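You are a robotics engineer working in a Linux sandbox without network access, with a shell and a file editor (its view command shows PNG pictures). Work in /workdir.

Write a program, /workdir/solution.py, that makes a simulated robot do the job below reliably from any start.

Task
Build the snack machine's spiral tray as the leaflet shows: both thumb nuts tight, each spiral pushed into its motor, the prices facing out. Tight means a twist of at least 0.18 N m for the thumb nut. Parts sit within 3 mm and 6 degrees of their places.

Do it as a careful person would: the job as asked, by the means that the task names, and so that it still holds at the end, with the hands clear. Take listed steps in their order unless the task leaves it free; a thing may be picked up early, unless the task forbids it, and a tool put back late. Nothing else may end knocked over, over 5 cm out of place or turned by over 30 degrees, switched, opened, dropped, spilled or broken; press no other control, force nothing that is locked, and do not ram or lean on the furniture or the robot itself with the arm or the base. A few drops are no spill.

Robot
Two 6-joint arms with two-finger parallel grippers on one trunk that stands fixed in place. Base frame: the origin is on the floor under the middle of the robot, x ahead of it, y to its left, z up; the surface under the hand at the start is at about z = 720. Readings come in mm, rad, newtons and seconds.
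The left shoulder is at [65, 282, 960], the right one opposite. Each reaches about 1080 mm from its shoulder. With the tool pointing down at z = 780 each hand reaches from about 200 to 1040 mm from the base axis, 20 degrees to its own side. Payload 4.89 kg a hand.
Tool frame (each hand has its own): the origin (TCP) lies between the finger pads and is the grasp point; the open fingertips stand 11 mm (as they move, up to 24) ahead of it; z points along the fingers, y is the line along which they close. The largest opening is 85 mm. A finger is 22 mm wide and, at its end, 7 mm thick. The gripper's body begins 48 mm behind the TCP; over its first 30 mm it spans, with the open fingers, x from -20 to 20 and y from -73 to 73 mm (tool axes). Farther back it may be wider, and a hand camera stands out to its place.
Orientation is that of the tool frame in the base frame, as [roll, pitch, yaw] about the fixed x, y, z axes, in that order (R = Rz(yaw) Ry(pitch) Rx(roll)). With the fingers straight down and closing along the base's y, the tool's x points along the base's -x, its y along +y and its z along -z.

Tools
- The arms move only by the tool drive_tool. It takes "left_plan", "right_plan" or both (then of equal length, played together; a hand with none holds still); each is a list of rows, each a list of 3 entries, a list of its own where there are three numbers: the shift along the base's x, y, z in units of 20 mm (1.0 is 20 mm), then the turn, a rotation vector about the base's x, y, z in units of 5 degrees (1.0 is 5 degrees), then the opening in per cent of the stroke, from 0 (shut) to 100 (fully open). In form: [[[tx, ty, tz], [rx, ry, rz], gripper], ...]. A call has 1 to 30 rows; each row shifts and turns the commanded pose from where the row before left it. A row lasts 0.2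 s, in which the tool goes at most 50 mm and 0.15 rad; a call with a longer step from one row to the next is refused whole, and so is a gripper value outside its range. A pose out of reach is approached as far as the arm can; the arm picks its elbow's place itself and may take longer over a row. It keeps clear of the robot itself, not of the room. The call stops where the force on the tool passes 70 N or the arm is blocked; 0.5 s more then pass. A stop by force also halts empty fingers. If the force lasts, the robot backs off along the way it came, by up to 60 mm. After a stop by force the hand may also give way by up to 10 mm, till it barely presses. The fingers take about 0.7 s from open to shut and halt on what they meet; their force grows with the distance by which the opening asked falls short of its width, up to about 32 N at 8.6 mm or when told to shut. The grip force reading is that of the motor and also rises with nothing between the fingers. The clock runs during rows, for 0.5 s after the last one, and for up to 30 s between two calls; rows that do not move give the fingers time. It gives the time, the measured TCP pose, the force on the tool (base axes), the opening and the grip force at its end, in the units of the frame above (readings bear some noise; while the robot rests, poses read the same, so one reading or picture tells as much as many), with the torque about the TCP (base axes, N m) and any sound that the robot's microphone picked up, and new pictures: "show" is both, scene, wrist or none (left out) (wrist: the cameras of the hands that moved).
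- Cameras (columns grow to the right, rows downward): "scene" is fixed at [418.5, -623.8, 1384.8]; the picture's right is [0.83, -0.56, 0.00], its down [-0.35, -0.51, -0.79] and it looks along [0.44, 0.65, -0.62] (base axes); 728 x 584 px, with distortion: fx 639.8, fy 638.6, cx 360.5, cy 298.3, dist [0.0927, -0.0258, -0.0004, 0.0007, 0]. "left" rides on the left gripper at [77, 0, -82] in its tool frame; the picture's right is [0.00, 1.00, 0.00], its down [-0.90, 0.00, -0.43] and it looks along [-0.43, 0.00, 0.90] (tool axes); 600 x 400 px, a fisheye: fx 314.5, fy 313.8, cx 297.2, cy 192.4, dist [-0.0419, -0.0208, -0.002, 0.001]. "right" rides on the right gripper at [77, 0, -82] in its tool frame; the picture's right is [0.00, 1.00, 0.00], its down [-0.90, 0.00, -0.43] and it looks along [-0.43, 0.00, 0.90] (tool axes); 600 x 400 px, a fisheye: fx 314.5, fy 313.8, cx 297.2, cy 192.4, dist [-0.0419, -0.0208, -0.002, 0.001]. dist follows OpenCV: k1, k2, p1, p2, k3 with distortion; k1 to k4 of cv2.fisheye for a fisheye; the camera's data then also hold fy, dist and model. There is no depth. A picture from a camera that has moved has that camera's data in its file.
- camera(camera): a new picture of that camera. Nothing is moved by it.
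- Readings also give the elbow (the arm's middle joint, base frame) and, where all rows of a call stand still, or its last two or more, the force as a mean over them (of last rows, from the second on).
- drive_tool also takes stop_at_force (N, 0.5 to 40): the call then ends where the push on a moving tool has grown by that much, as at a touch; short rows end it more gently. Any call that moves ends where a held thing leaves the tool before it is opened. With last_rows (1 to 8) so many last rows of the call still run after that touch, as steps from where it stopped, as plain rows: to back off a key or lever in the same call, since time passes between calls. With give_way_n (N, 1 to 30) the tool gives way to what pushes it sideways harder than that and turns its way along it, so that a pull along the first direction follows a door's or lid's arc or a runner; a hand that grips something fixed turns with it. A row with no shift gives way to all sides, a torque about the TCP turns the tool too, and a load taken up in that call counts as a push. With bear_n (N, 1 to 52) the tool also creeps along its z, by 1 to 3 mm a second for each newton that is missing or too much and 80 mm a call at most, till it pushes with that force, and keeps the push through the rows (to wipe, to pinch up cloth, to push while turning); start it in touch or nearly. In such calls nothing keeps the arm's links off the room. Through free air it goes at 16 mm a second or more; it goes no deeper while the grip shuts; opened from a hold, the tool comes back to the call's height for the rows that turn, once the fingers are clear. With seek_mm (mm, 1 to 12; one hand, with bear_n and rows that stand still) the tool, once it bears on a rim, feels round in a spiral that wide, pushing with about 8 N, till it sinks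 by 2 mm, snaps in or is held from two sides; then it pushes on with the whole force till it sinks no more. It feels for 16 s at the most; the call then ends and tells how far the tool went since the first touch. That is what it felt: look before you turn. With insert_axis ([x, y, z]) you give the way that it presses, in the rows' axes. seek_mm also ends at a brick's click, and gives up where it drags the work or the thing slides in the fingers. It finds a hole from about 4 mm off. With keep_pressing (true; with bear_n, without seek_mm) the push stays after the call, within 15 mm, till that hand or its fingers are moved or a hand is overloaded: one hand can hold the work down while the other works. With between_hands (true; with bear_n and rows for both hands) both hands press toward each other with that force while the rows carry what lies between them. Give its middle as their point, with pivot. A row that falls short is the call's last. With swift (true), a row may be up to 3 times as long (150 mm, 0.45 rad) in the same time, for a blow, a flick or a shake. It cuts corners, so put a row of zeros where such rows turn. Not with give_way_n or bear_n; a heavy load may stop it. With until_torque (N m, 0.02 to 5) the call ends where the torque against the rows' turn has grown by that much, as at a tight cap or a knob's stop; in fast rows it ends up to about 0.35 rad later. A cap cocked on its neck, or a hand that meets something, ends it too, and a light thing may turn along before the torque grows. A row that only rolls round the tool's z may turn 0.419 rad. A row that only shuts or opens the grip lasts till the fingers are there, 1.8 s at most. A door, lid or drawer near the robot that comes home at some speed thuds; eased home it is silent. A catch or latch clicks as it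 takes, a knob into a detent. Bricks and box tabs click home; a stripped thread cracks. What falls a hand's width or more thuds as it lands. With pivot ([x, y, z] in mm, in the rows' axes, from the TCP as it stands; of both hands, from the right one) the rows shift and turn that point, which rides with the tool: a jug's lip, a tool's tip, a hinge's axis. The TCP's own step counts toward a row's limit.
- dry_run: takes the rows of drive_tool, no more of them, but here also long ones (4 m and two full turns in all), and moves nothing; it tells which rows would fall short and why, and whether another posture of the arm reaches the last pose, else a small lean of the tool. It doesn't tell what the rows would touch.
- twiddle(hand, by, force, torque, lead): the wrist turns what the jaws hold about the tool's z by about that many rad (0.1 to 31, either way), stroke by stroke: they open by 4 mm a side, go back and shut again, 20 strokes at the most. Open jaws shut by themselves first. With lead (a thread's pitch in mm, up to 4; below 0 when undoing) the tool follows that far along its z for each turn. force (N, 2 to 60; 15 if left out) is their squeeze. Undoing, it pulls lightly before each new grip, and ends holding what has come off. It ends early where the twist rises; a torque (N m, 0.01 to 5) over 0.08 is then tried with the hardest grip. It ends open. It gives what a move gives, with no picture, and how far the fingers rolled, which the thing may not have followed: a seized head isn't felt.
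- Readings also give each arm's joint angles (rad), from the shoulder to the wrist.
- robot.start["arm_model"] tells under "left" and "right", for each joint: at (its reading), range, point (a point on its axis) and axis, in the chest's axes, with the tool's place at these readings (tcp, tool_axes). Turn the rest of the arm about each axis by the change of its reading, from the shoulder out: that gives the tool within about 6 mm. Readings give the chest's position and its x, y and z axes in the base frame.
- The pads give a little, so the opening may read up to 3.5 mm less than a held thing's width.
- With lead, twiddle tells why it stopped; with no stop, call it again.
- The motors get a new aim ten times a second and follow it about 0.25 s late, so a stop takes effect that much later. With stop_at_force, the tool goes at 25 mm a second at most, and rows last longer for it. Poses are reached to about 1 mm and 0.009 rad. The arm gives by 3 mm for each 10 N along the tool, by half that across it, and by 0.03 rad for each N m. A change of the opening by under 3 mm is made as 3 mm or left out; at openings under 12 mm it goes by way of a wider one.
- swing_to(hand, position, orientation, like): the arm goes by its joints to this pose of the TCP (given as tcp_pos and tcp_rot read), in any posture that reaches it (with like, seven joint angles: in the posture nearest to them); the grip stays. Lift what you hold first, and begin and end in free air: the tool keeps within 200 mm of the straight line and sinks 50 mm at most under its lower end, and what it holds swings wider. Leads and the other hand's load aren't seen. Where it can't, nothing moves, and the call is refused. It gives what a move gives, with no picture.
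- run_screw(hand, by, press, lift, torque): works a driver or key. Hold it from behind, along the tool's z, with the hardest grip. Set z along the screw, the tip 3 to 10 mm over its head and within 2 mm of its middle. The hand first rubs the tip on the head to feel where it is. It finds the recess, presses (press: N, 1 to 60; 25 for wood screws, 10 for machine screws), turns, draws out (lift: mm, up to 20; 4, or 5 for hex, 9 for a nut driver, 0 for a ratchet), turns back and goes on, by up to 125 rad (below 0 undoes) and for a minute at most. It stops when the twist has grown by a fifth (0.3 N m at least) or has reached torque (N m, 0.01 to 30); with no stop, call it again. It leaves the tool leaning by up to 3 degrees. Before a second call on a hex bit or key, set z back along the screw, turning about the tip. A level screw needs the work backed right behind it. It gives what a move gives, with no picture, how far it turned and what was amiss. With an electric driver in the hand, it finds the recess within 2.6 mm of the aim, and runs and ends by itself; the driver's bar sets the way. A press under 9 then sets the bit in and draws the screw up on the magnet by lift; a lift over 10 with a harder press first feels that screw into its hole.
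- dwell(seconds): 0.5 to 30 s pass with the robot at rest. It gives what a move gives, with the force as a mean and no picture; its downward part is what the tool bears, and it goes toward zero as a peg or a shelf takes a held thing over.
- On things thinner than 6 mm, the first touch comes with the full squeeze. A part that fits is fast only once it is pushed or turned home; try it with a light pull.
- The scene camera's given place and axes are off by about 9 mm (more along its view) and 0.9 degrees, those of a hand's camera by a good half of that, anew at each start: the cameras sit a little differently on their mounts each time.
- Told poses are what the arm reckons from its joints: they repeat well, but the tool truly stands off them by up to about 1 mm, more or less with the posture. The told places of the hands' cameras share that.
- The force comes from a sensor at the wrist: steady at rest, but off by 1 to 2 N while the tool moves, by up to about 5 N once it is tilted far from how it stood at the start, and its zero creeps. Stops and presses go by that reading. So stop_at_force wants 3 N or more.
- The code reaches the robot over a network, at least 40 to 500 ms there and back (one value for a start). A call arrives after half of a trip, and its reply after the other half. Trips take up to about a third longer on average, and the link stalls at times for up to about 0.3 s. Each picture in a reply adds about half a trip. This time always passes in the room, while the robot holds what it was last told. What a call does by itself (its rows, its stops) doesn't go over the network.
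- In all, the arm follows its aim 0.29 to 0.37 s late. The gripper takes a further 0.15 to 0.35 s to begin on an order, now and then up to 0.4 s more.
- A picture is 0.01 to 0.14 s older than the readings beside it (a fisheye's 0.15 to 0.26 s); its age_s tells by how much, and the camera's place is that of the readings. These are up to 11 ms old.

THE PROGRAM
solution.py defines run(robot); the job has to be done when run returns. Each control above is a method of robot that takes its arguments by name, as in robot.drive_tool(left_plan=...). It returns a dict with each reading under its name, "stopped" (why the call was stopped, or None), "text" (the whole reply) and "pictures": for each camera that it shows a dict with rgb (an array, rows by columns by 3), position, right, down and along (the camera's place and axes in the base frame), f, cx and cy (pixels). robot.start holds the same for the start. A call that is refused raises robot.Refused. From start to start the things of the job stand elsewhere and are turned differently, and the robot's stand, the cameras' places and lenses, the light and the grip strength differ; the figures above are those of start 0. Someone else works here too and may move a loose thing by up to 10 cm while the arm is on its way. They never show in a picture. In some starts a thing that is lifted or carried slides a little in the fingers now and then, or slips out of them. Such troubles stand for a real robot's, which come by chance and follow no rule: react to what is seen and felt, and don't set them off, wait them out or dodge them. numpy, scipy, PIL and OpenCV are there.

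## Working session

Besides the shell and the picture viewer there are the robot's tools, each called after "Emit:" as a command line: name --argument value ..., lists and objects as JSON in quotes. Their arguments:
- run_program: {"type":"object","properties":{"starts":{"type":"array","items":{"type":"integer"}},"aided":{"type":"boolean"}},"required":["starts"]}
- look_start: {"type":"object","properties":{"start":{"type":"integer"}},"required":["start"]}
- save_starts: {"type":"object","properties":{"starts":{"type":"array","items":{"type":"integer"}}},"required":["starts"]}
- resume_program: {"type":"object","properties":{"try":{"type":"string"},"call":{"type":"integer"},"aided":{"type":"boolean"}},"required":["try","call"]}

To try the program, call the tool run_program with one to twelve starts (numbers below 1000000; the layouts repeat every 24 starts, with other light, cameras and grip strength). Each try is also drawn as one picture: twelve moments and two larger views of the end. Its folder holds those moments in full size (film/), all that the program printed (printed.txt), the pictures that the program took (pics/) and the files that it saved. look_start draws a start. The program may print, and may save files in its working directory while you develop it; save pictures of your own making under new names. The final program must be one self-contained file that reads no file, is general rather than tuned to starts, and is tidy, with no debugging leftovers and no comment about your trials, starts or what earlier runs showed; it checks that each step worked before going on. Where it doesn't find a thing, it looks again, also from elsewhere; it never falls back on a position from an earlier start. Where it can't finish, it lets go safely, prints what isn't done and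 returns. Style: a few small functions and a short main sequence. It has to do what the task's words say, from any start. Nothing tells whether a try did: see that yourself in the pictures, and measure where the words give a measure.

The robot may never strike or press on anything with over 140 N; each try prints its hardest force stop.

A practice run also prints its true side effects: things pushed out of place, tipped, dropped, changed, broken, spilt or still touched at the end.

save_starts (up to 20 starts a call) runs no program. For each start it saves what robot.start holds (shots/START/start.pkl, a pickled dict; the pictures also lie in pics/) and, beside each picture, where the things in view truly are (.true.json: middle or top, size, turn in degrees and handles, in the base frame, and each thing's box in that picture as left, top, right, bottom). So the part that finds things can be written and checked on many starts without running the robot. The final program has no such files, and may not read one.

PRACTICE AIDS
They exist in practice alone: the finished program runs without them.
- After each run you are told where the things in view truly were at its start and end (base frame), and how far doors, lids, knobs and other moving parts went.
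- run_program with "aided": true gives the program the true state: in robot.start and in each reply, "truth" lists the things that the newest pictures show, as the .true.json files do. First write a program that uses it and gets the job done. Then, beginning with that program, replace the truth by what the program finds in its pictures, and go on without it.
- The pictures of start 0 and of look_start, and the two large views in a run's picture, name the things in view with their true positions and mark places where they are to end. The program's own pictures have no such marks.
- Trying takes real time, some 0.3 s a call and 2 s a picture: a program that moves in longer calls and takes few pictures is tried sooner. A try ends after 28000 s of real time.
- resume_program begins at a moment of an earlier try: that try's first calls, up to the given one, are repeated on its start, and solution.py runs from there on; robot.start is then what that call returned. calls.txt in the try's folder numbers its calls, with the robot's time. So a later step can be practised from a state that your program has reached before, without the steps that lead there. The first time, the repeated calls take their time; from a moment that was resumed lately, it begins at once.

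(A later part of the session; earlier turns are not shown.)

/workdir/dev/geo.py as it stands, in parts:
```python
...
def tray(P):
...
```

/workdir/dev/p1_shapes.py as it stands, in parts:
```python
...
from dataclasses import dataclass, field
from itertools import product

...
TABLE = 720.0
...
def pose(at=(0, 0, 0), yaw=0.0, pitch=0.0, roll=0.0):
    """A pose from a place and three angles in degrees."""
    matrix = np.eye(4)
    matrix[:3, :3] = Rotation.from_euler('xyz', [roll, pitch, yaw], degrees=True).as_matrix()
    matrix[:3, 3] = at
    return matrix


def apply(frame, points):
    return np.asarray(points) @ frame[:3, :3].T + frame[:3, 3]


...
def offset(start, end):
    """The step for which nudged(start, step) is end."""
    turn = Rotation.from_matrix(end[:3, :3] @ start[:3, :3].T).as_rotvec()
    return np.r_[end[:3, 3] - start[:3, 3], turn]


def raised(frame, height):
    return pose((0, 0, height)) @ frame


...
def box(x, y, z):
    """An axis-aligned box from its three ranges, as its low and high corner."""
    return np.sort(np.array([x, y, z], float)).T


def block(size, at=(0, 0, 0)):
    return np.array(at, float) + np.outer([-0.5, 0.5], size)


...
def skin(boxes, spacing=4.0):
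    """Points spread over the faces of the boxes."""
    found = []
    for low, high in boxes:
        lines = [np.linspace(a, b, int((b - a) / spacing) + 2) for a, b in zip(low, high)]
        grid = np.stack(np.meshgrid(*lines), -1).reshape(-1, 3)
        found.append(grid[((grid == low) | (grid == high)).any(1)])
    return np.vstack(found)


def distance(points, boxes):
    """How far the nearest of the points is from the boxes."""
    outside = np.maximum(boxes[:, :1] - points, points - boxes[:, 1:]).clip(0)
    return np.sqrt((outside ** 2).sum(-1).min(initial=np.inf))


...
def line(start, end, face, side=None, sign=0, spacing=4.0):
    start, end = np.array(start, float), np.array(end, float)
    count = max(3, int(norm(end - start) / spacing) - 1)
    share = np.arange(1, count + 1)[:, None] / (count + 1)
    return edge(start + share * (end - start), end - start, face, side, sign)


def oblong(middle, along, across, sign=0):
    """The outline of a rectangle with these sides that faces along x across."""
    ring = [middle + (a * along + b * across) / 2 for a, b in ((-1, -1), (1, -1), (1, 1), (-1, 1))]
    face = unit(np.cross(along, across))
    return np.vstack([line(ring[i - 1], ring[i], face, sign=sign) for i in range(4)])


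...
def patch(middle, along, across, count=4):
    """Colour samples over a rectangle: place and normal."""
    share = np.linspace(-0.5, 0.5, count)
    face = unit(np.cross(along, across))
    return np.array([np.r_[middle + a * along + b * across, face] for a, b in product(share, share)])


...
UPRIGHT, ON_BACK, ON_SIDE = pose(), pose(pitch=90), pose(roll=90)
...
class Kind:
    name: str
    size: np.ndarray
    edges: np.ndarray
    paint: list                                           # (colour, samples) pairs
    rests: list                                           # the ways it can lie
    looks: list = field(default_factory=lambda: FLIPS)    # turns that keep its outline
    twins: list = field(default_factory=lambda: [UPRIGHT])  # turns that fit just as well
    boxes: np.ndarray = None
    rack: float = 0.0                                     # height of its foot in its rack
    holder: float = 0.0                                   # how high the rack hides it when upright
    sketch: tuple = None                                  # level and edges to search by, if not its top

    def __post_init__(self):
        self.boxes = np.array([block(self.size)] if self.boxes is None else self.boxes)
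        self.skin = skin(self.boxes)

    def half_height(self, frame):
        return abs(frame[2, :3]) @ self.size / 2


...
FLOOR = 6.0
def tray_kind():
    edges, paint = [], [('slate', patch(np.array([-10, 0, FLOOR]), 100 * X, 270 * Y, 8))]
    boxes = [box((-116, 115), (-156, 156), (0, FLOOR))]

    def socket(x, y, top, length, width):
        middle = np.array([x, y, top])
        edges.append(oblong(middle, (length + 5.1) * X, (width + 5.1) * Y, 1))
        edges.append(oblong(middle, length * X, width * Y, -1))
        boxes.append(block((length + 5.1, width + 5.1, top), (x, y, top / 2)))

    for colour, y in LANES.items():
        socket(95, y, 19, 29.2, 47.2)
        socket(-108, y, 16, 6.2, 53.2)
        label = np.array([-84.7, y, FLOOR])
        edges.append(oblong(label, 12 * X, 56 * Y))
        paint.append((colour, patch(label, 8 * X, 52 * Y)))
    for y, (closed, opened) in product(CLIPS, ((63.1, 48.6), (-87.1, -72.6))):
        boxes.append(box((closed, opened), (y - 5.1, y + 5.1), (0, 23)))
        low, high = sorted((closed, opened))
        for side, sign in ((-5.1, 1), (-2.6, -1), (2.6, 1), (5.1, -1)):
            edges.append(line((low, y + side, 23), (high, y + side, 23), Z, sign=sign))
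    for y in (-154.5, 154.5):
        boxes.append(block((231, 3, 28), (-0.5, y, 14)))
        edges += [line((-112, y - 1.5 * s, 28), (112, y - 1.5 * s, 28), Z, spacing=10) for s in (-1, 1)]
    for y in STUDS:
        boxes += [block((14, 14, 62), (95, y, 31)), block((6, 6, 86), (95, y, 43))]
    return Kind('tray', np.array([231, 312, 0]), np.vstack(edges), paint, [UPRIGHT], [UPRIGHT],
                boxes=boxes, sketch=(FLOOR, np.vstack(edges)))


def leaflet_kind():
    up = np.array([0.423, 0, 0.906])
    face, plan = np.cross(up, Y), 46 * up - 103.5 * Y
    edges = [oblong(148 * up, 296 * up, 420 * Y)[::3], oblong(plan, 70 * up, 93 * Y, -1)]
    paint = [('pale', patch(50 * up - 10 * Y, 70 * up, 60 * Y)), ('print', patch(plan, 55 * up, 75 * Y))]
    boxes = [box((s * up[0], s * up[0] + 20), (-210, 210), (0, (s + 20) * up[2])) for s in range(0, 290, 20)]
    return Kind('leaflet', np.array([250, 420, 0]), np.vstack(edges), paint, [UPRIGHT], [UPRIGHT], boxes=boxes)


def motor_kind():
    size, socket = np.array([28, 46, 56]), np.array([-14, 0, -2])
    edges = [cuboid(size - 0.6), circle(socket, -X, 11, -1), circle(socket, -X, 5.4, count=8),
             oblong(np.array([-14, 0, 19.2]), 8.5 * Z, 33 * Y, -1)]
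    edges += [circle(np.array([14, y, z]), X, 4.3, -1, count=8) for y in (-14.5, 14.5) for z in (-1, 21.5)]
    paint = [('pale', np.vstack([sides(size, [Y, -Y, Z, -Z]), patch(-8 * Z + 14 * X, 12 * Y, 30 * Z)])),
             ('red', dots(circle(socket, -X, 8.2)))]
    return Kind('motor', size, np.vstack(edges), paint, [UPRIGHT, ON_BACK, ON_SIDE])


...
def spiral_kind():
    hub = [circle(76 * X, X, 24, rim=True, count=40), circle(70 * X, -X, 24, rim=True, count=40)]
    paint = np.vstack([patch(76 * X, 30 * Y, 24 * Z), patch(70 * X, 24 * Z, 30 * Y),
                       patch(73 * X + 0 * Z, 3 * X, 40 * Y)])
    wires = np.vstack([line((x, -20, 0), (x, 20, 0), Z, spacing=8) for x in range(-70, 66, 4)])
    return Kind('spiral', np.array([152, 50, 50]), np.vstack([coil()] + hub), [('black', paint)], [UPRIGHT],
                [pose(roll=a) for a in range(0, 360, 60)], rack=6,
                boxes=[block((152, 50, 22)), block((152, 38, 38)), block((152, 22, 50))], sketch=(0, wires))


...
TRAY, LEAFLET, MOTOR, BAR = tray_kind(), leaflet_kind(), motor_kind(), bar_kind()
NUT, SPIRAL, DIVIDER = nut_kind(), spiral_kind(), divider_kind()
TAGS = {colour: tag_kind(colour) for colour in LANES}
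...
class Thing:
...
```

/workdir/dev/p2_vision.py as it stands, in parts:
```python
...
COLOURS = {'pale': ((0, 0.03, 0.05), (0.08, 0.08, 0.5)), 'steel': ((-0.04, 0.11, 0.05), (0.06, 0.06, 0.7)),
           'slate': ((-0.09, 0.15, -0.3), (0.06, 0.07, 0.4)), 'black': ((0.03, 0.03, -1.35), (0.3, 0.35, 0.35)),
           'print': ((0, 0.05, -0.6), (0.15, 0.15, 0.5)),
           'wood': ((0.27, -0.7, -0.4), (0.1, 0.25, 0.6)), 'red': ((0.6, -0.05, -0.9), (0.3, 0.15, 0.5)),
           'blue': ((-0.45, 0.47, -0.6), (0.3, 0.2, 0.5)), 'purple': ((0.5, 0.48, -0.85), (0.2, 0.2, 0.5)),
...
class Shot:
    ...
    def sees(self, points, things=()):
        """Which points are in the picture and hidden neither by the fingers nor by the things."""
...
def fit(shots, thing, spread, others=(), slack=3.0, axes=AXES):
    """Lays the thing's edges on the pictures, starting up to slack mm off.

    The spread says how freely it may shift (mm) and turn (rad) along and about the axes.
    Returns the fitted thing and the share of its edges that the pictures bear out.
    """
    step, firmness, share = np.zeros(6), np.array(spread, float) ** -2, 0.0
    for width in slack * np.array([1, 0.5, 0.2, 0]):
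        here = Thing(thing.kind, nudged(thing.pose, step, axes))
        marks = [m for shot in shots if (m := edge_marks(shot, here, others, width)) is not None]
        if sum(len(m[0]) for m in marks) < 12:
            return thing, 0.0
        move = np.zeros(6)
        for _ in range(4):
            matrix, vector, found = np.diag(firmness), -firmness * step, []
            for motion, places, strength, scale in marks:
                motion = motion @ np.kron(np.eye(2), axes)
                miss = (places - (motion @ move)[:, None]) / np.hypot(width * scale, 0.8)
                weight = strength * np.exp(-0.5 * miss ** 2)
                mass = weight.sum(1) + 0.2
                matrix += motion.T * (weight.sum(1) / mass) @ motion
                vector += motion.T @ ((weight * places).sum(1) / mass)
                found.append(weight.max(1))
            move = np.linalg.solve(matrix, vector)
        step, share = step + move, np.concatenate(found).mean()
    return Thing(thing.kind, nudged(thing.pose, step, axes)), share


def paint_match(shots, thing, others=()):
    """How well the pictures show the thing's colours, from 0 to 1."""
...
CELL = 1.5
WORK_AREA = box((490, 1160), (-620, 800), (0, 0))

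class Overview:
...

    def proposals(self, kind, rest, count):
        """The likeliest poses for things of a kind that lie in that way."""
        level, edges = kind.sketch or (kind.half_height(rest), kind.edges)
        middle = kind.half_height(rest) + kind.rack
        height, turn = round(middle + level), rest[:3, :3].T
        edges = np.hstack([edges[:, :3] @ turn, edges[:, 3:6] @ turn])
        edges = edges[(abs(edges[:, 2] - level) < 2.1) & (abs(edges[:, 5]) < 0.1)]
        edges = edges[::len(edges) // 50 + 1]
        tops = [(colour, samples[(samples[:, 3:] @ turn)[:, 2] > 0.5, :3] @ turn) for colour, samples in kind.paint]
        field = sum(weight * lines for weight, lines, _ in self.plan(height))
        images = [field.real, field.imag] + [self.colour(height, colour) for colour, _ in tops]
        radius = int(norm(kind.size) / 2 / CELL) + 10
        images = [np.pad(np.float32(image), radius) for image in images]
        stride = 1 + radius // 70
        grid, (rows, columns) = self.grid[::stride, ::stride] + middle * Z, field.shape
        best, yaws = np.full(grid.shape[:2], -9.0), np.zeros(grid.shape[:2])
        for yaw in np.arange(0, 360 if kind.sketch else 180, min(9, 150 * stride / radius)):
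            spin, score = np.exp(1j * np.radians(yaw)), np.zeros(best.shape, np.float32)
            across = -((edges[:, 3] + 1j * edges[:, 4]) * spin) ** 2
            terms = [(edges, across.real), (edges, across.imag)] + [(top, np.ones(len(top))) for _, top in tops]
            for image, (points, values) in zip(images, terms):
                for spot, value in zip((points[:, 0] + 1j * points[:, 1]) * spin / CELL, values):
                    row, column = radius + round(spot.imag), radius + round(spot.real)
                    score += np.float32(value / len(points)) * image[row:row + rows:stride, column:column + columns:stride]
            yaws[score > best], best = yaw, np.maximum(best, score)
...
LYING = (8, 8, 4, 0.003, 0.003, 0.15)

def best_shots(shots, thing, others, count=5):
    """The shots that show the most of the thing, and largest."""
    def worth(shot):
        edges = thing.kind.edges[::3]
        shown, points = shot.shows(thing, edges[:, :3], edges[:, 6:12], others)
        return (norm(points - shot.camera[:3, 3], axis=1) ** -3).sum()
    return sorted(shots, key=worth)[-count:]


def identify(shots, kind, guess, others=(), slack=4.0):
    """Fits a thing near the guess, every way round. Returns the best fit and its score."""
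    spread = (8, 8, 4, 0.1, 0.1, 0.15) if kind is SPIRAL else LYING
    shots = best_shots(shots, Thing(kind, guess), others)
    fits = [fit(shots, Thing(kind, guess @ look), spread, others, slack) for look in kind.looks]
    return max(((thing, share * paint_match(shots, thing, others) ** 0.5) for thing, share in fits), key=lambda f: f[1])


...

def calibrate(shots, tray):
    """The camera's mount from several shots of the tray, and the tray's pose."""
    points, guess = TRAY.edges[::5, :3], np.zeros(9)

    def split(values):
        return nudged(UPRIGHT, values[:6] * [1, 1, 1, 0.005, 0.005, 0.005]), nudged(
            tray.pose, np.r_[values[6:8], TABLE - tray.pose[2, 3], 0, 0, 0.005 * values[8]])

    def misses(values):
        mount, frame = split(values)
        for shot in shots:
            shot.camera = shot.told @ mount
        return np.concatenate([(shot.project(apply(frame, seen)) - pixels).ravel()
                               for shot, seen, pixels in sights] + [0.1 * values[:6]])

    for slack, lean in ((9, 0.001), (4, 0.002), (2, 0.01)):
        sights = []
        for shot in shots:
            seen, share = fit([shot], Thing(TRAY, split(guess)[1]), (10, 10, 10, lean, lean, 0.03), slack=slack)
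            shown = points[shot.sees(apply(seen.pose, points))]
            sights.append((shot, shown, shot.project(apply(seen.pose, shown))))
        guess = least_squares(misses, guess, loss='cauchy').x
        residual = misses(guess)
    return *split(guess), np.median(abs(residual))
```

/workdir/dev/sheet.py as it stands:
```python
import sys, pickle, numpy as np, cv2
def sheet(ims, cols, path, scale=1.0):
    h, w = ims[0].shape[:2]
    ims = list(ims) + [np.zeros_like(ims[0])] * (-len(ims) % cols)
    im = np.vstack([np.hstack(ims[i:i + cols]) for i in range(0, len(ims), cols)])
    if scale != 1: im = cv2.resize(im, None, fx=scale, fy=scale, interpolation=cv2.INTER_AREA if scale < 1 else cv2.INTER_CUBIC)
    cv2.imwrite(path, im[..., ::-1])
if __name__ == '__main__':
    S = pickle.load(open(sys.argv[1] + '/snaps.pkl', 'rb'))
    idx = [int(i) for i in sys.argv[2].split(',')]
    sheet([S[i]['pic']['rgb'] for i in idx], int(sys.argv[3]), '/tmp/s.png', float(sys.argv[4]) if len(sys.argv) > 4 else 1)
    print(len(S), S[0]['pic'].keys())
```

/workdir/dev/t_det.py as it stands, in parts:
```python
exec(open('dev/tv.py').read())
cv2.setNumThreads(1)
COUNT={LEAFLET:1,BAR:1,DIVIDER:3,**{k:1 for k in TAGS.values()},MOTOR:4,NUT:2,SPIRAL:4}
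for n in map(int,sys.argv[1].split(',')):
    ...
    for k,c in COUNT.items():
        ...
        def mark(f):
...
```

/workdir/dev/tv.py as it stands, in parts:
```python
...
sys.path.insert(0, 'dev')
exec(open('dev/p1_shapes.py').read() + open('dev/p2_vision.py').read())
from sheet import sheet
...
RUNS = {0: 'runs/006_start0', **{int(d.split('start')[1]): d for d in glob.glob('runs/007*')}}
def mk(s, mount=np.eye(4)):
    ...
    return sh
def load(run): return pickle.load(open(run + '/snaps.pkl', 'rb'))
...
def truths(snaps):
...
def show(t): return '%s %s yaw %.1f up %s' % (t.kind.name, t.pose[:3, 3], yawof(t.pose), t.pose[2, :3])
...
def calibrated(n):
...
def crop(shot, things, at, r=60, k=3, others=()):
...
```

```bash
cd /workdir && python - <<'E'
s=open('dev/p1_shapes.py').read()
a=s.index('def leaflet_kind'); b=s.index('def motor_kind')
s=s[:a]+'''def leaflet_kind():
    up, foot = np.array([0.47, 0, 0.883]), 4.5 * Z
    plan = foot + 46 * up - 103.5 * Y
    edges = [oblong(foot + 148 * up, 296 * up, 420 * Y)[::3], oblong(plan, 70 * up, 93 * Y, -1)]
    paint = [('pale', patch(foot + 50 * up - 10 * Y, 70 * up, 60 * Y)), ('print', patch(plan, 55 * up, 75 * Y))]
    boxes = [box((x, x + 10), (-210, 210), (0, 24 + x * up[2] / up[0])) for x in range(0, 140, 10)]
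    return Kind('leaflet', np.array([250, 420, 0]), np.vstack(edges), paint, [UPRIGHT], [UPRIGHT], boxes=boxes,
                sketch=(4.5, line(foot - 210 * Y, foot + 210 * Y, Z, spacing=8)), yaws=(-30, 30))


'''+s[b:]
s=s.replace('''    sketch: tuple = None                                  # level and edges to search by, if not its top
''','''    sketch: tuple = None                                  # level and edges to search by, if not its top
    yaws: tuple = (0, 180)                                # the turns to search
''')
s=s.replace("boxes=boxes, sketch=(FLOOR, np.vstack(edges)))","boxes=boxes, sketch=(FLOOR, np.vstack(edges)), yaws=(0, 360))")
s=s.replace("block((152, 22, 50))], sketch=(0, wires))","block((152, 22, 50))], sketch=(0, wires), yaws=(0, 360))")
open('dev/p1_shapes.py','w').write(s)

s=open('dev/p2_vision.py').read()
s=s.replace("'wood': ((0.27, -0.7, -0.4), (0.1, 0.25, 0.6))","'wood': ((0.26, -0.5, -0.65), (0.06, 0.13, 0.6))")
s=s.replace("'black': ((0.03, 0.03, -1.35)","'black': ((0.05, -0.02, -1.3)")
s=s.replace("(-620, 800)","(-510, 800)").replace("(490, 1160)","(490, 1200)")
s=s.replace("step, share = step + move, np.concatenate(found).mean()","step, found = step + move, np.concatenate(found)\n        share = found.sum() / (len(found) + 10)")
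s=s.replace('''    def proposals(self, kind, rest, count):
        """The likeliest poses for things of a kind that lie in that way."""''','''    def guesses(self, kind, rest, others=()):
        """Yields the likeliest poses for things of a kind that lie in that way, clear of the others."""''')
s=s.replace("middle = kind.half_height(rest) + kind.rack","middle = kind.half_height(rest) + kind.rack * (rest is UPRIGHT)")
s=s.replace("np.arange(0, 360 if kind.sketch else 180, min(9, 150 * stride / radius))","np.arange(*kind.yaws, min(9, 150 * stride / radius))")
a=s.index("        found = []\n        for _ in range(count):"); b=s.index("def best_shots")
s=s[:a]+'''        while best.max() > -9:
            cell = np.unravel_index(best.argmax(), best.shape)
            guess = Thing(kind, pose(grid[cell], yaws[cell]) @ rest)
            near = (abs(apply(inv(guess.pose), grid)) < 0.25 * kind.size + 5).all(2)
            best[near] = -9
            if not any(overlaps(guess, other) for other in others):
                yield guess.pose


'''+s[b:]
a=s.index("def identify"); b=s.index("def calibrate")
s=s[:a]+'''def judge(shots, thing, spread, others, slack):
    """Fits the thing and scores the fit by its edges and its colours."""
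    thing, share = fit(shots, thing, spread, others, slack)
    return thing, share * paint_match(shots, thing, others) ** 0.5


def identify(shots, kind, guess, others=(), slack=4.0):
    """Fits a thing near the guess, every way round. Returns the best fit and its score."""
    spread = (8, 8, 3, 0.05, 0.05, 0.15) if kind is SPIRAL else LYING
    if any(other.kind is TRAY and on_tray(guess, other.pose) for other in others) and kind is not SPIRAL:
        guess = raised(guess, TABLE + FLOOR + kind.half_height(guess) - guess[2, 3])
    shots = best_shots(shots, Thing(kind, guess), others)
    fits = [judge(shots, Thing(kind, guess @ look), spread, others, slack) for look in kind.looks]
    fits = [(thing, score * (0.8 if thing.pose[2, 2] < -0.9 and kind is not SPIRAL else 1)) for thing, score in fits]
    return max(fits, key=lambda f: f[1])


def on_tray(frame, tray):
    return (abs(apply(inv(tray), frame[:3, 3])[:2]) < TRAY.size[:2] / 2).all()


def overlaps(one, other):
    if one.kind is not TRAY and other.kind is TRAY:
        return False
    return distance(apply(inv(other.pose) @ one.pose, one.kind.skin[::7] * 0.7), other.kind.boxes) == 0


def detect(overview, kind, count, others, rests):
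    """Up to that many things of a kind, the surest first."""
    found, taken = [], list(others)
    for guess in chain.from_iterable(islice(overview.guesses(kind, rest, taken), 3 * count + 6) for rest in rests):
        found.append(identify(overview.shots, kind, guess, others))
        found[-1][0].score = found[-1][1]
        if found[-1][1] > SURE:
            taken.append(found[-1][0])
        if len(taken) == len(others) + count + EXTRA:
            break
    kept = []
    for thing, score in sorted(found, key=lambda f: -f[1]):
        if not any(overlaps(thing, other) for other in kept + list(others)):
            kept.append(thing)
    return kept


'''+s[b:]
s=s.replace("def best_shots","LYING = (8, 8, 1, 0.003, 0.003, 0.15)\nSURE, EXTRA = 0.45, 9\n\n\ndef best_shots")
open('dev/p2_vision.py','w').write(s)
s=open('dev/p1_shapes.py').read()
s=s.replace("from itertools import product","from itertools import chain, islice, product")
open('dev/p1_shapes.py','w').write(s)
E
(python dev/t_det.py 0,1,2,3,4,9,10 > /tmp/a.txt 2>&1 & python dev/t_det.py 11,13,14,16,19,22 > /tmp/b.txt 2>&1; wait); cat /tmp/a.txt /tmp/b.txt
```

```text
0 lea 36 |19; bar 63 |26; div 69 65 63 |22; blu 61 |37; pur 52 |25; ora 59 |25; gre 59 |20; mot 58 57 55 46! |27; nut 65 64 |31; spi 60 56 52 52 |30 41
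1 lea 59 |18; bar 61 |26; div 62 60 57 |31; blu 60 |32; pur 47 |25; ora 53 |25; gre 59? |21; mot 56 55 53 51 |28; nut 52 50 |32; spi 51 49 45 44 |29 37
2 lea 59 |15; bar 54 |24; div 53 53 50 |23; blu 58 |28; pur 50 |23; ora 52 |23; gre 55? |21; mot 61 55 43 42 |28; nut 63 56 |33; spi 55 48 46 44 |33 39
3 lea 35 |21; bar 57 |32; div 55 52 50 |32; blu 55 |33; pur 51 |25; ora 51 |24; gre 56? |11; mot 56 53 52 51 |35; nut 63 59 |36; spi 57 53 50 41 |32 38
4 lea 41 |23; bar 41 |26; div 38 35 34 |23; blu 36 |31; pur 38 |25; ora 36 |18; gre 40? |16; mot 54 49 47 40 |36; nut 55 55 |38; spi 54 52 50 44 |34 37
9 lea 40 |17; bar 41 |28; div 44 42 36 |25; blu 43 |14; pur 35 |14; ora 33 |8; gre 40? |19; mot 47 44 43 43? |32; nut 50 42 |33; spi 51 47 44 37 |32 34
10 lea 68 |22; bar 65 |27; div 59 57 52 |29; blu 50 |31; pur 44 |25; ora 47 |21; gre 50 |17; mot 50 46 46 45 |43; nut 55 48 |33; spi 61 60 52 51 |33 36
11 lea 46 |21; bar 68 |29; div 62 57 53 |36; blu 57 |36; pur 50 |28; ora 52 |24; gre 57? |21; mot 56 46 42 38 |35; nut 60 55 |34; spi 55 47 47 47 |31 40
13 lea 52 |20; bar 67 |34; div 56 54 52 |27; blu 57 |33; pur 40 |30; ora 56 |24; gre 57? |8; mot 61 57 56 54 |39; nut 55 55 |35; spi 61 60 54 45? |34 38
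14 lea 51 |17; bar 56 |27; div 40 38 33 |32; blu 39 |36; pur 36 |18; ora 37! |20; gre 38? |12; mot 46 45 33 32 |27; nut 44 41 |33; spi 55 54 49 43 |30 38
16 lea 38 |18; bar 57 |28; div 54 52 49 |28; blu 52 |28; pur 46 |21; ora 44 |20; gre 47? |20; mot 59 55 47 47 |33; nut 57 56 |34; spi 58 55 44 42 |32 39
19 lea 66 |20; bar 65 |29; div 54 47 46 |24; blu 53 |31; pur 38 |21; ora 42 |21; gre 48? |23; mot 58 55 48 41 |40; nut 62 60 |32; spi 56 52 52 40 |28 37
22 lea 55 |18; bar 56 |26; div 66 59 54 |28; blu 54 |27; pur 49 |24; ora 58 |24; gre 53? |19; mot 60 60 58 52 |27; nut 63 59 |32; spi 62 58 48 47 |38 34
```

```bash
cd /workdir && cat > dev/t_cal.py <<'E'
exec(open('dev/tv.py').read())
cv2.setNumThreads(1)
M=pickle.load(open('dev/mounts.pkl','rb'))
for n in sorted(RUNS):
    S=load(RUNS[n]); tray=[t for t in truths(S) if t.kind is TRAY][0]; out=[]
    for side in ('left','right'):
        old,T0=M[n,side]
        shots=[mk(s) for s in S if s['side']==side]
        shots=[s for s in shots if s.sees(apply(T0,TRAY.edges[:,:3])).mean()>.4]
        t0=time.time(); 
        mount,T,res=calibrate(shots,Thing(TRAY,T0)); M[n,side]=mount,T
        print(n,side[0],len(shots),'vs truth',offset(tray.pose,T)[[0,1,5]]*[1,1,57],'mount',offset(UPRIGHT,mount)*[1,1,1,57,57,57],'change',offset(old,mount)*[1,1,1,57,57,57],round(res,2),round(time.time()-t0,1))
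pickle.dump(M,open('dev/mounts.pkl','wb'))
E
cp dev/mounts.pkl dev/mounts_old.pkl; python dev/t_cal.py
```

```text
0 l 9 vs truth [-0.64  0.75  0.22] mount [ 4.54 -0.22  5.47  0.2  -0.27 -0.37] change [-0.12 -0.02 -0.   -0.   -0.04  0.25] 0.11 0.9
0 r 8 vs truth [-0.33  1.71  0.18] mount [-0.83  3.33  9.2   0.12 -0.76 -0.03] change [-0.08 -0.09  0.1  -0.01 -0.    0.07] 0.08 0.8
1 l 9 vs truth [-0.89 -0.94 -0.03] mount [ 1.6   2.05 -3.45 -0.21 -0.36 -0.15] change [ 0.41  0.08 -0.04  0.02 -0.13  0.19] 0.13 1.1
1 r 8 vs truth [-0.9   0.2   0.05] mount [-0.2   0.21  3.88  0.13  0.19 -0.3 ] change [-0.45  0.02  0.22  0.01  0.08  0.06] 0.12 0.6
2 l 9 vs truth [-0.21  0.89  0.06] mount [-3.53 -0.17 -3.3  -0.18  0.33  0.18] change [ 1.07  0.33  0.    0.08 -0.26  0.12] 0.12 1.0
2 r 8 vs truth [-0.96  1.28 -0.  ] mount [-3.51  0.07  4.87  0.14 -0.14  0.2 ] change [ 0.05 -0.28  0.1  -0.05 -0.06  0.15] 0.09 0.7
3 l 10 vs truth [-1.25  0.83  0.12] mount [ 2.35  6.12 -1.71 -0.83 -0.01  0.13] change [ 0.35 -0.07  0.09 -0.02 -0.25  0.54] 0.1 0.9
3 r 8 vs truth [-0.59  0.27  0.01] mount [  3.73   2.17 -10.72  -0.04   0.25   0.24] change [ 0.39 -0.31  0.14 -0.06 -0.11  0.09] 0.07 1.3
4 l 9 vs truth [-0.8  -1.14  0.38] mount [ 1.26  4.92 -9.93 -0.26 -0.27  0.03] change [ 0.4  -0.37 -0.06 -0.09 -0.33  0.84] 0.12 1.0
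4 r 8 vs truth [-0.82 -0.95  0.33] mount [-3.16 -1.07  7.84 -0.42 -0.24  0.33] change [ 0.15 -0.28  0.06 -0.04 -0.29  0.7 ] 0.1 0.7
9 l 10 vs truth [ 0.14 -0.72 -0.33] mount [ 0.29  0.13 -4.3  -0.57 -0.04 -0.17] change [ 0.67 -0.03 -0.11 -0.02 -0.27  0.49] 0.11 1.1
9 r 8 vs truth [ 0.4  -0.51 -0.31] mount [-5.63 -0.34  2.98  0.09 -0.09 -0.04] change [ 0.41 -0.43 -0.04 -0.08 -0.28  0.54] 0.15 0.7
10 l 10 vs truth [-0.88 -2.07  0.31] mount [-4.29 -3.1   2.37  0.22  0.1   0.21] change [-0.4   0.67  0.03  0.15  0.01  0.3 ] 0.1 0.9
10 r 8 vs truth [-1.13 -0.46  0.34] mount [-3.64  5.9   4.07  0.2  -0.12 -0.12] change [-0.19 -0.08  0.16 -0.02  0.17 -0.31] 0.11 0.7
11 l 9 vs truth [-1.11  0.78 -0.03] mount [ 3.19 -4.19 -8.39 -0.39  0.12  0.34] change [ 0.24 -0.66 -0.12 -0.15 -0.15  0.41] 0.12 1.1
11 r 8 vs truth [-0.6   0.51 -0.21] mount [-0.    0.16  2.57 -0.48  0.28  0.51] change [-0.45 -0.51  0.08 -0.11  0.16 -0.14] 0.13 0.7
13 l 10 vs truth [-0.45  0.67  0.14] mount [-3.49  3.81 -1.97  0.   -0.33  0.66] change [-0.71 -0.43 -0.03 -0.09  0.25 -0.29] 0.11 1.2
13 r 8 vs truth [-0.01  0.38  0.04] mount [ 3.03  0.1  10.49  0.13 -0.16  0.52] change [ 0.08  0.01  0.1   0.01 -0.13  0.33] 0.11 0.9
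14 l 9 vs truth [0.28 0.33 0.23] mount [ 1.19 -0.13  5.93  0.05 -0.28 -0.07] change [ 0.3   0.11  0.01  0.02 -0.21  0.51] 0.12 0.8
14 r 8 vs truth [ 0.33 -0.61  0.09] mount [ 0.15  7.59  1.47  0.21 -0.01 -0.49] change [-0.38  0.17  0.22  0.04  0.31 -0.56] 0.09 0.7
16 l 10 vs truth [ 0.23 -0.17 -0.18] mount [ 3.75 -1.62  6.17  0.21 -0.04 -0.3 ] change [ 0.14 -0.05 -0.1  -0.02 -0.14  0.4 ] 0.12 1.3
16 r 8 vs truth [ 0.23 -0.89 -0.28] mount [-4.62  2.31 -0.71 -0.15  0.1   0.1 ] change [-0.4   0.04  0.09  0.01  0.17 -0.27] 0.11 0.8
19 l 10 vs truth [-0.68 -1.11 -0.16] mount [-0.94  6.15  0.76 -0.14 -0.44 -0.03] change [-0.73 -0.29 -0.05 -0.06  0.3  -0.4 ] 0.12 0.9
19 r 8 vs truth [-0.51 -0.4  -0.23] mount [ 3.25 -0.1   2.74  0.05 -0.02 -0.18] change [-0.09  0.11 -0.08  0.03 -0.05  0.22] 0.12 0.7
22 l 10 vs truth [-0.66 -1.14  0.49] mount [ 1.94  3.48  3.62 -0.04  0.08  0.33] change [ 0.17 -0.17  0.03 -0.03 -0.04  0.04] 0.1 1.2
22 r 8 vs truth [-1.93 -0.64  0.5 ] mount [ 0.44 -2.08  4.73  0.49 -0.11  0.39] change [ 0.5  -0.08  0.18 -0.01 -0.15  0.16] 0.08 0.8
```

```bash
cd /workdir && (python dev/t_det.py 0,1,2,3,4,9,10 > /tmp/a.txt 2>&1 & python dev/t_det.py 11,13,14,16,19,22 > /tmp/b.txt 2>&1; wait); cat /tmp/a.txt /tmp/b.txt
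```

```text
0 lea 40 |21; bar 70 |27; div 71 69 66 |23; blu 65 |39; pur 52 |26; ora 59 |26; gre 64 |20; mot 60 59 56 52! |29; nut 64 64 |30; spi 62 61 55 54 |31 39
1 lea 62 |19; bar 68 |27; div 63 60 59 |39; blu 60 |32; pur 48 |25; ora 54 |25; gre 59? |16; mot 57 55 53 51 |29; nut 52 51 |30; spi 53 52 47 46 |30 36
2 lea 69 |16; bar 68 |26; div 62 60 60 |22; blu 61 |29; pur 51! |26; ora 57 |24; gre 57? |21; mot 62 60 58 48 |32; nut 62 60 |32; spi 58 50 49 48 |34 37
3 lea 67 |22; bar 77 |30; div 73 70 66 |27; blu 65 |34; pur 58 |27; ora 60 |27; gre 65? |20; mot 63 63 62 55 |36; nut 66 63 |35; spi 61 60 58 53 |36 33
4 lea 58 |22; bar 76 |29; div 72 67 62 |37; blu 64 |37; pur 33 |26; ora 59 |26; gre 61? |11; mot 66 62 60 60 |40; nut 70 67 |39; spi 68 65 61 59 |40 34
9 lea 43 |20; bar 71 |32; div 66 59 56 |23; blu 60 |26; pur 53 |24; ora 53 |24; gre 56? |21; mot 57 57 54 42 |29; nut 60 54 |31; spi 56 51 47 43 |34 36
10 lea 36 |22; bar 72 |30; div 74 71 65 |30; blu 62 |36; pur 53 |27; ora 56 |26; gre 63 |9; mot 57 56 53 51 |45; nut 61 57 |33; spi 66 63 55 54 |31 35
11 lea 46 |23; bar 74 |28; div 74 72 66 |33; blu 63 |35; pur 52 |28; ora 55 |26; gre 65? |23; mot 59 59 57 40 |30; nut 64 61 |35; spi 62 57 57 56 |31 41
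13 lea 71 |21; bar 75 |29; div 74 71 68 |25; blu 64 |30; pur 58 |30; ora 63 |26; gre 63? |9; mot 64 64 63 63 |42; nut 60 56 |37; spi 65 64 59 51 |35 36
14 lea 38 |22; bar 72 |29; div 66 65 60 |38; blu 64 |40; pur 47 |25; ora 53! |25; gre 62? |17; mot 61 55 52 51 |34; nut 60 52 |36; spi 65 65 55 40? |37 35
16 lea 43 |21; bar 73 |29; div 71 69 67 |25; blu 59 |33; pur 54! |25; ora 56 |25; gre 57? |20; mot 64 60 59 55 |33; nut 63 61 |36; spi 58 57 52 50 |36 33
19 lea 71 |20; bar 73 |35; div 73 69 67 |24; blu 62 |28; pur 57 |27; ora 61 |27; gre 63? |25; mot 65 61 60 52 |38; nut 72 69 |32; spi 63 60 57 51 |31 35
22 lea 61 |18; bar 65 |26; div 69 68 65 |28; blu 57 |27; pur 50! |24; ora 60 |24; gre 55? |15; mot 62 60 59 56 |30; nut 63 61 |34; spi 65 60 48 48 |37 36
```

```bash
cd /workdir && python - <<'E'
exec(open('dev/tv.py').read())
ims=[]
for n,k,i in ((0,MOTOR,3),(2,TAGS['purple'],0),(14,TAGS['orange'],0),(16,TAGS['purple'],0),(4,TAGS['purple'],0),(14,SPIRAL,3),(11,MOTOR,3),(9,MOTOR,3)):
    shots,TT,tray=calibrated(n); F=found(n); t=[f for f in F if f.kind is k][i]
    tt=min([x for x in TT if x.kind is k],key=lambda x:norm(x.pose[:3,3]-t.pose[:3,3]))
    print(n,show(t),'|',show(tt))
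    S=best_shots([s for s in shots if s.name=='survey'],t,[f for f in F if f is not t],3)
    ims+=[crop(s,[t],t.pose[:3,3],50,2.5) for s in S]
sheet(ims,6,'/tmp/s.png')
for n in (0,9,10,11,14,16):
    shots,TT,tray=calibrated(n); L=[t for t in found(n) if t.kind is LEAFLET][0]; S=[s for s in shots if s.name=='survey']
    print(n,show(L),[(show(a)[8:32],round(b,2)) for a,b in [judge(S,Thing(LEAFLET,L.pose@pose((0,y,0))),LYING,[],8) for y in (-16,0,16)]])
E
```

```text
0 motor [ 600.4  -230.12  746.72] yaw 21.6 up [ 0. -0.  1.] | motor [ 600. -231.  748.] yaw -157.0 up [0. 0. 1.]
2 purple tag [ 905.82 -196.42  742.52] yaw 164.4 up [0. 0. 1.] | purple tag [ 906. -197.  744.] yaw -16.0 up [-0.  0.  1.]
14 orange tag [ 822.57 -195.64  742.96] yaw -177.5 up [0. 0. 1.] | orange tag [ 822. -195.  744.] yaw 3.0 up [0. 0. 1.]
16 purple tag [ 918.92 -102.32  742.65] yaw 175.1 up [ 0. -0.  1.] | purple tag [ 919. -101.  744.] yaw -5.0 up [-0.  0.  1.]
4 purple tag [ 860.2  -182.48  740.84] yaw 3.3 up [ 0. -0.  1.] | purple tag [ 863. -181.  744.] yaw -3.0 up [-0.  0.  1.]
14 spiral [976.91 443.32 748.72] yaw 178.8 up [ 0.01  0.86 -0.5 ] | spiral [970.31 428.31 748.  ] yaw 167.0 up [0. 0. 1.]
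11 motor [1021.46 -127.54  746.44] yaw -83.3 up [0. 0. 1.] | motor [1022. -127.  748.] yaw -84.0 up [-0.  0.  1.]
9 motor [1042.28  -92.38  746.72] yaw -80.6 up [-0.  0.  1.] | motor [1042.  -92.  748.] yaw -81.0 up [-0.  0.  1.]
0 leaflet [976.05  56.31 720.49] yaw -3.1 up [ 0. -0.  1.] [('[974.79  26.23 719.76] y', np.float64(0.35)), ('[977.3   72.82 723.03] y', np.float64(0.38)), ('[977.84  80.21 719.72] y', np.float64(0.66))]
9 leaflet [976.54 146.87 720.02] yaw -1.8 up [ 0. -0.  1.] [('[976.67 118.18 718.56] y', np.float64(0.35)), ('[978.99 160.78 717.41] y', np.float64(0.47)), ('[977.65 171.49 719.66] y', np.float64(0.66))]
10 leaflet [1051.61  137.7   718.85] yaw 0.9 up [-0. -0.  1.] [('[1051.35  117.65  718.85', np.float64(0.26)), ('[1054.95  137.1   717.19', np.float64(0.29)), ('[1054.8   137.04  717.11', np.float64(0.29))]
11 leaflet [1034.8   203.13  719.01] yaw -4.5 up [-0.  0.  1.] [('[1032.96  175.1   718.68', np.float64(0.71)), ('[1034.84  202.63  719.01', np.float64(0.47)), ('[1036.6   231.33  719.58', np.float64(0.38))]
14 leaflet [968.07 207.38 718.99] yaw 0.8 up [-0. -0.  1.] [('[967.96 207.12 719.21] y', np.float64(0.38)), ('[967.98 207.33 719.19] y', np.float64(0.38)), ('[967.86 207.72 719.31] y', np.float64(0.37))]
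16 leaflet [1035.14  201.64  719.67] yaw 5.2 up [0. 0. 1.] [('[1038.28  173.77  718.92', np.float64(0.34)), ('[1034.31  209.44  719.96', np.float64(0.46)), ('[1033.13  228.3   719.4 ', np.float64(0.68))]
```

View /tmp/s.png

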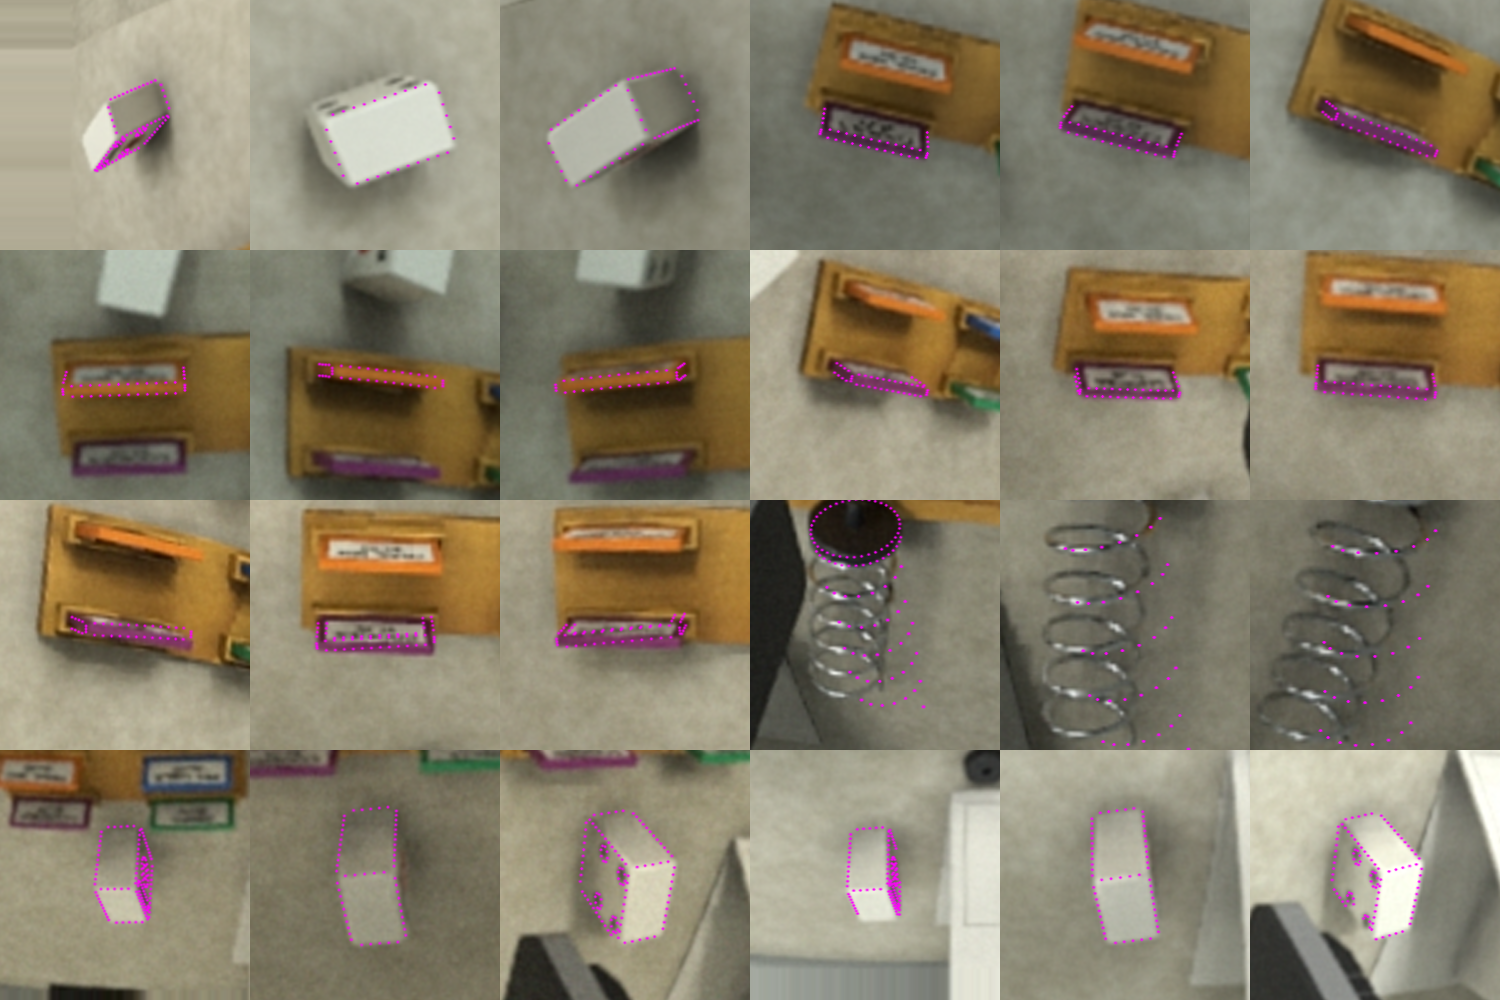

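```bash
cd /workdir && sed -n '/^def run/,$p' runs/007_start9/solution.py; echo; sed -n '/^def run/,$p' runs/012_start0/solution.py; cut -c1-330 runs/012_start0/printed.txt | head -12; cut -c1-260 runs/014_start0/printed.txt | tail -12; python - <<'E'
import pickle
s=pickle.load(open('shots/0/start.pkl','rb')); print(s.keys()); print(s['arm_model']['left'] if 'arm_model' in s else '')
E
```

```text
def run(robot):
    L, R = Arm(robot, 'left'), Arm(robot, 'right')
    t = [t for t in robot.start['truth'] if t['name'] == 'spiral tray'][0]
    T = np.array(t['centre'])
    R.go([450, -480, 1000], down(0))
    over(L, [640, 200], 0, 280, 'survey'); over(L, [780, 170], 0, 280, 'survey')
    for yaw, d in [(0, (0, 0)), (1.6, (-40, 40)), (-1.6, (-40, -40)), (2.5, (-60, 0))]:
        over(L, T[:2] + d, yaw, 180, 'tray')
    over(L, [640, 400], 0, 260, 'survey'); over(L, [720, 560], 0, 260, 'survey'); over(L, [880, 400], 0, 260, 'survey'); over(L, [900, 560], 0, 260, 'survey')
    L.go([450, 520, 1000], down(0))
    for yaw, d in [(0, (-60, -100)), (1.6, (-100, -20)), (-1.6, (-100, -140)), (3.1, (-140, -80))]:
        over(R, T[:2] + d, yaw, 180, 'tray')
    for X in [(640, -60), (640, -300), (760, -180), (880, -90), (900, -330)]:
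        over(R, X, 0, 260, 'survey')

def run(robot):
    L, R = Arm(robot, 'left'), Arm(robot, 'right')
    R.grip = 0
    tw(R, by=6.3, force=15, torque=0.3, lead=1.0); snap(R, 'a')
    for i in range(3):
        tw(R, by=31, force=15, torque=0.3, lead=1.0); snap(R, 'a')
tw {'by': 6.3, 'force': 15, 'torque': 0.3, 'lead': 1.0} [817.5  65.6 831.4] [-3.135, 0.005, -2.651] F [-0.1  0.   0. ] M [0.   0.   0.01] gap 41.3  253.8 ['fingers rolled: 6.301', 'strokes: 4'] ['stopped', 'text', 'time_s', 'chest position', 'chest axes', 'fingers rolled', 'strokes', 'truth', 'pictures']
tw {'by': 31, 'force': 15, 'torque': 0.3, 'lead': 1.0} [817.3  65.2 828.9] [-3.131, -0.002, 1.003] F [ 0.1  0.6 -0.2] M [-0.1   0.03  0.02] gap 41.3  323.5 ['fingers rolled: 18.326', 'strokes: 7'] ['stopped', 'text', 'time_s', 'chest position', 'chest axes', 'fingers rolled', 'strokes', 'truth', 'pictures']
tw {'by': 31, 'force': 15, 'torque': 0.3, 'lead': 1.0} [817.3  65.3 826.6] [-3.136, 0.002, 1.007] F [-0.2 -0.3 -0.3] M [ 0.02 -0.03  0.01] gap 41.3  389.5 ['fingers rolled: 15.708', 'strokes: 6'] ['stopped', 'text', 'time_s', 'chest position', 'chest axes', 'fingers rolled', 'strokes', 'truth', 'pictures']
tw {'by': 31, 'force': 15, 'torque': 0.3, 'lead': 1.0} [817.5  65.3 826.9] [3.135, -0.002, -2.496] F [ 0.1 -0.1 -0.5] M [-0.01  0.04  0.01] gap 41.3 the twist at the wrist rose to the torque asked for 413.0 ['fingers rolled: 0.122', 'strokes: 2'] ['stopped', 'text', 'time_s', 'chest position', 'chest axes', 'fingers rolled', 'st
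l [781.5  27.  767.3] err [-0.4 -0.2 -0.9] [0.  0.3 0.2] F [-1.6 -2.1 -3.6] M [ 0.02 -0.07 -0.03] gap 50.0  457.4 
l [783.5  27.  767.3] err [-0.4  0.1 -0.6] [0.  0.3 0.2] F [-2.  -1.7 -3.5] M [ 0.01 -0.1  -0.02] gap 50.0  458.9 
l [785.5  27.  767.3] err [-0.7 -0.  -0.8] [0.  0.3 0.2] F [-2.1 -1.3 -3. ] M [-0.04 -0.09 -0.01] gap 50.0  460.3 
l [787.5  27.1 767.3] err [-0.5 -0.2 -0.6] [0.1 0.3 0.2] F [-1.2  0.7 -3.1] M [-0.03 -0.07  0.01] gap 50.0  462.1 
l [789.5  27.1 767.3] err [-1.2 -0.1 -0.7] [0.  0.2 0.2] F [-4.2 -0.2 -2.6] M [ 0.   -0.17  0.08] gap 50.0  463.6 
l [791.5  27.1 767.3] err [-3.1 -0.2 -0.8] [0.1 0.1 0.4] F [-10.6   0.   -1.7] M [ 0.01 -0.28  0.17] gap 50.0  465.1 
l [793.5  27.2 767.3] err [-3.3 -0.3 -0.6] [ 0.1 -0.2  0.6] F [-11.4   0.9  -1.6] M [-0.02 -0.34  0.27] gap 50.0  466.6 
l [795.5  27.2 767.3] err [-3.1 -0.4 -0.6] [ 0.1 -0.4  0.6] F [-12.3   0.9  -1. ] M [ 0.   -0.39  0.35] gap 50.0  468.3 
l [797.5  27.3 767.3] err [-3.3 -0.7 -0.7] [ 0.2 -0.5  0.6] F [-13.1   1.2  -0.3] M [-0.04 -0.47  0.37] gap 50.0  469.8 
l [799.5  27.3 767.3] err [-4.  -0.8 -0.6] [ 0.2 -0.5  0.8] F [-14.9   1.4  -0.5] M [ 0.04 -0.51  0.43] gap 50.0  471.3 
l [799.5  27.3 767.3] err [-4.  -0.8 -0.6] [ 0.3 -0.6  0.8] F [-0.7 -0.3 -0.3] M [ 0.02 -0.12  0.02] gap 59.5  473.3 
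l [799.5  27.3 867.3] err [-0.4 -0.3 -0.4] [ 0.2 -0.2 -0.1] F [-0.1  0.  -0.7] M [-0.01 -0.03 -0.02] gap 59.8  475.1 
dict_keys(['stopped', 'text', 'time_s', 'left_tcp_pos', 'left_tcp_rot', 'left_contact_force', 'left_moment', 'left_finger_gap', 'left_finger_force', 'left_joint angles', 'left_elbow', 'right_tcp_pos', 'right_tcp_rot', 'right_contact_force', 'right_moment', 'right_finger_gap', 'right_finger_force', 'right_joint angles', 'right_elbow', 'chest position', 'chest axes', 'pictures', 'arm_model'])
{'at': [-0.03665, 0.04154, 0.0, 1.89072, 1.9319, 1.57097, -0.03665], 'range': [[-2.96706, 2.96706], [-1.65806, 1.95477], [0.0, 0.0], [0.03491, 2.86234], [-1.15192, 4.76475], [-2.96706, 2.96706], [-3.05433, 3.05433]], 'point': [[60.0, 420.0, 0.0], [65.1, 282.1, 0.0], [65.1, 282.1, 0.0], [77.9, 413.6, 424.6], [444.3, 427.1, 286.0], [449.0, 300.2, 286.0], [548.9, 303.9, 186.0]], 'axis': [[0.0, 0.0, -1.0], [-0.0366, 0.9993, 0.0], [0.0, 0.0, 0.0], [-0.0366, 0.9993, 0.0], [0.0366, -0.9993, 0.0], [0.9993, 0.0366, -0.0003], [0.0003, -0.0002, 1.0]], 'slides': [False, False, False, False, False, False, False], 'tcp': [548.8, 303.9, 43.9], 'tool_axes': [[-1.0, 0.0, 0.0003], [0.0, 1.0, 0.0002], [-0.0003, 0.0002, -1.0]]}
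```

```bash
cd /workdir
python - <<'E'
exec(open('dev/tv.py').read())
import collections
D=collections.defaultdict(list)
for n in sorted(RUNS):
    shots,TT,tray=calibrated(n); F=found(n)
    for t in F:
        if t.kind in (LEAFLET,SPIRAL): continue
        o=[f for f in F if f is not t]
        S=best_shots(shots,t,o,7); f,sh=fit(S,t,(8,8,8,.003,.003,.1),o,2)
        if sh>.55: D[t.kind.name[-3:]].append(f.pose[2,3]-720-t.kind.half_height(t.pose)-t.kind.rack)
for k,v in D.items(): print(k,len(v),np.round([np.median(v),np.std(v)],2))
E
```

```text
ray 13 [0.09 0.12]
bar 13 [0.3 0.8]
der 39 [-0.42  0.45]
tag 52 [-1.02  1.01]
tor 51 [-1.54  0.56]
nut 26 [-0.03  0.38]
```

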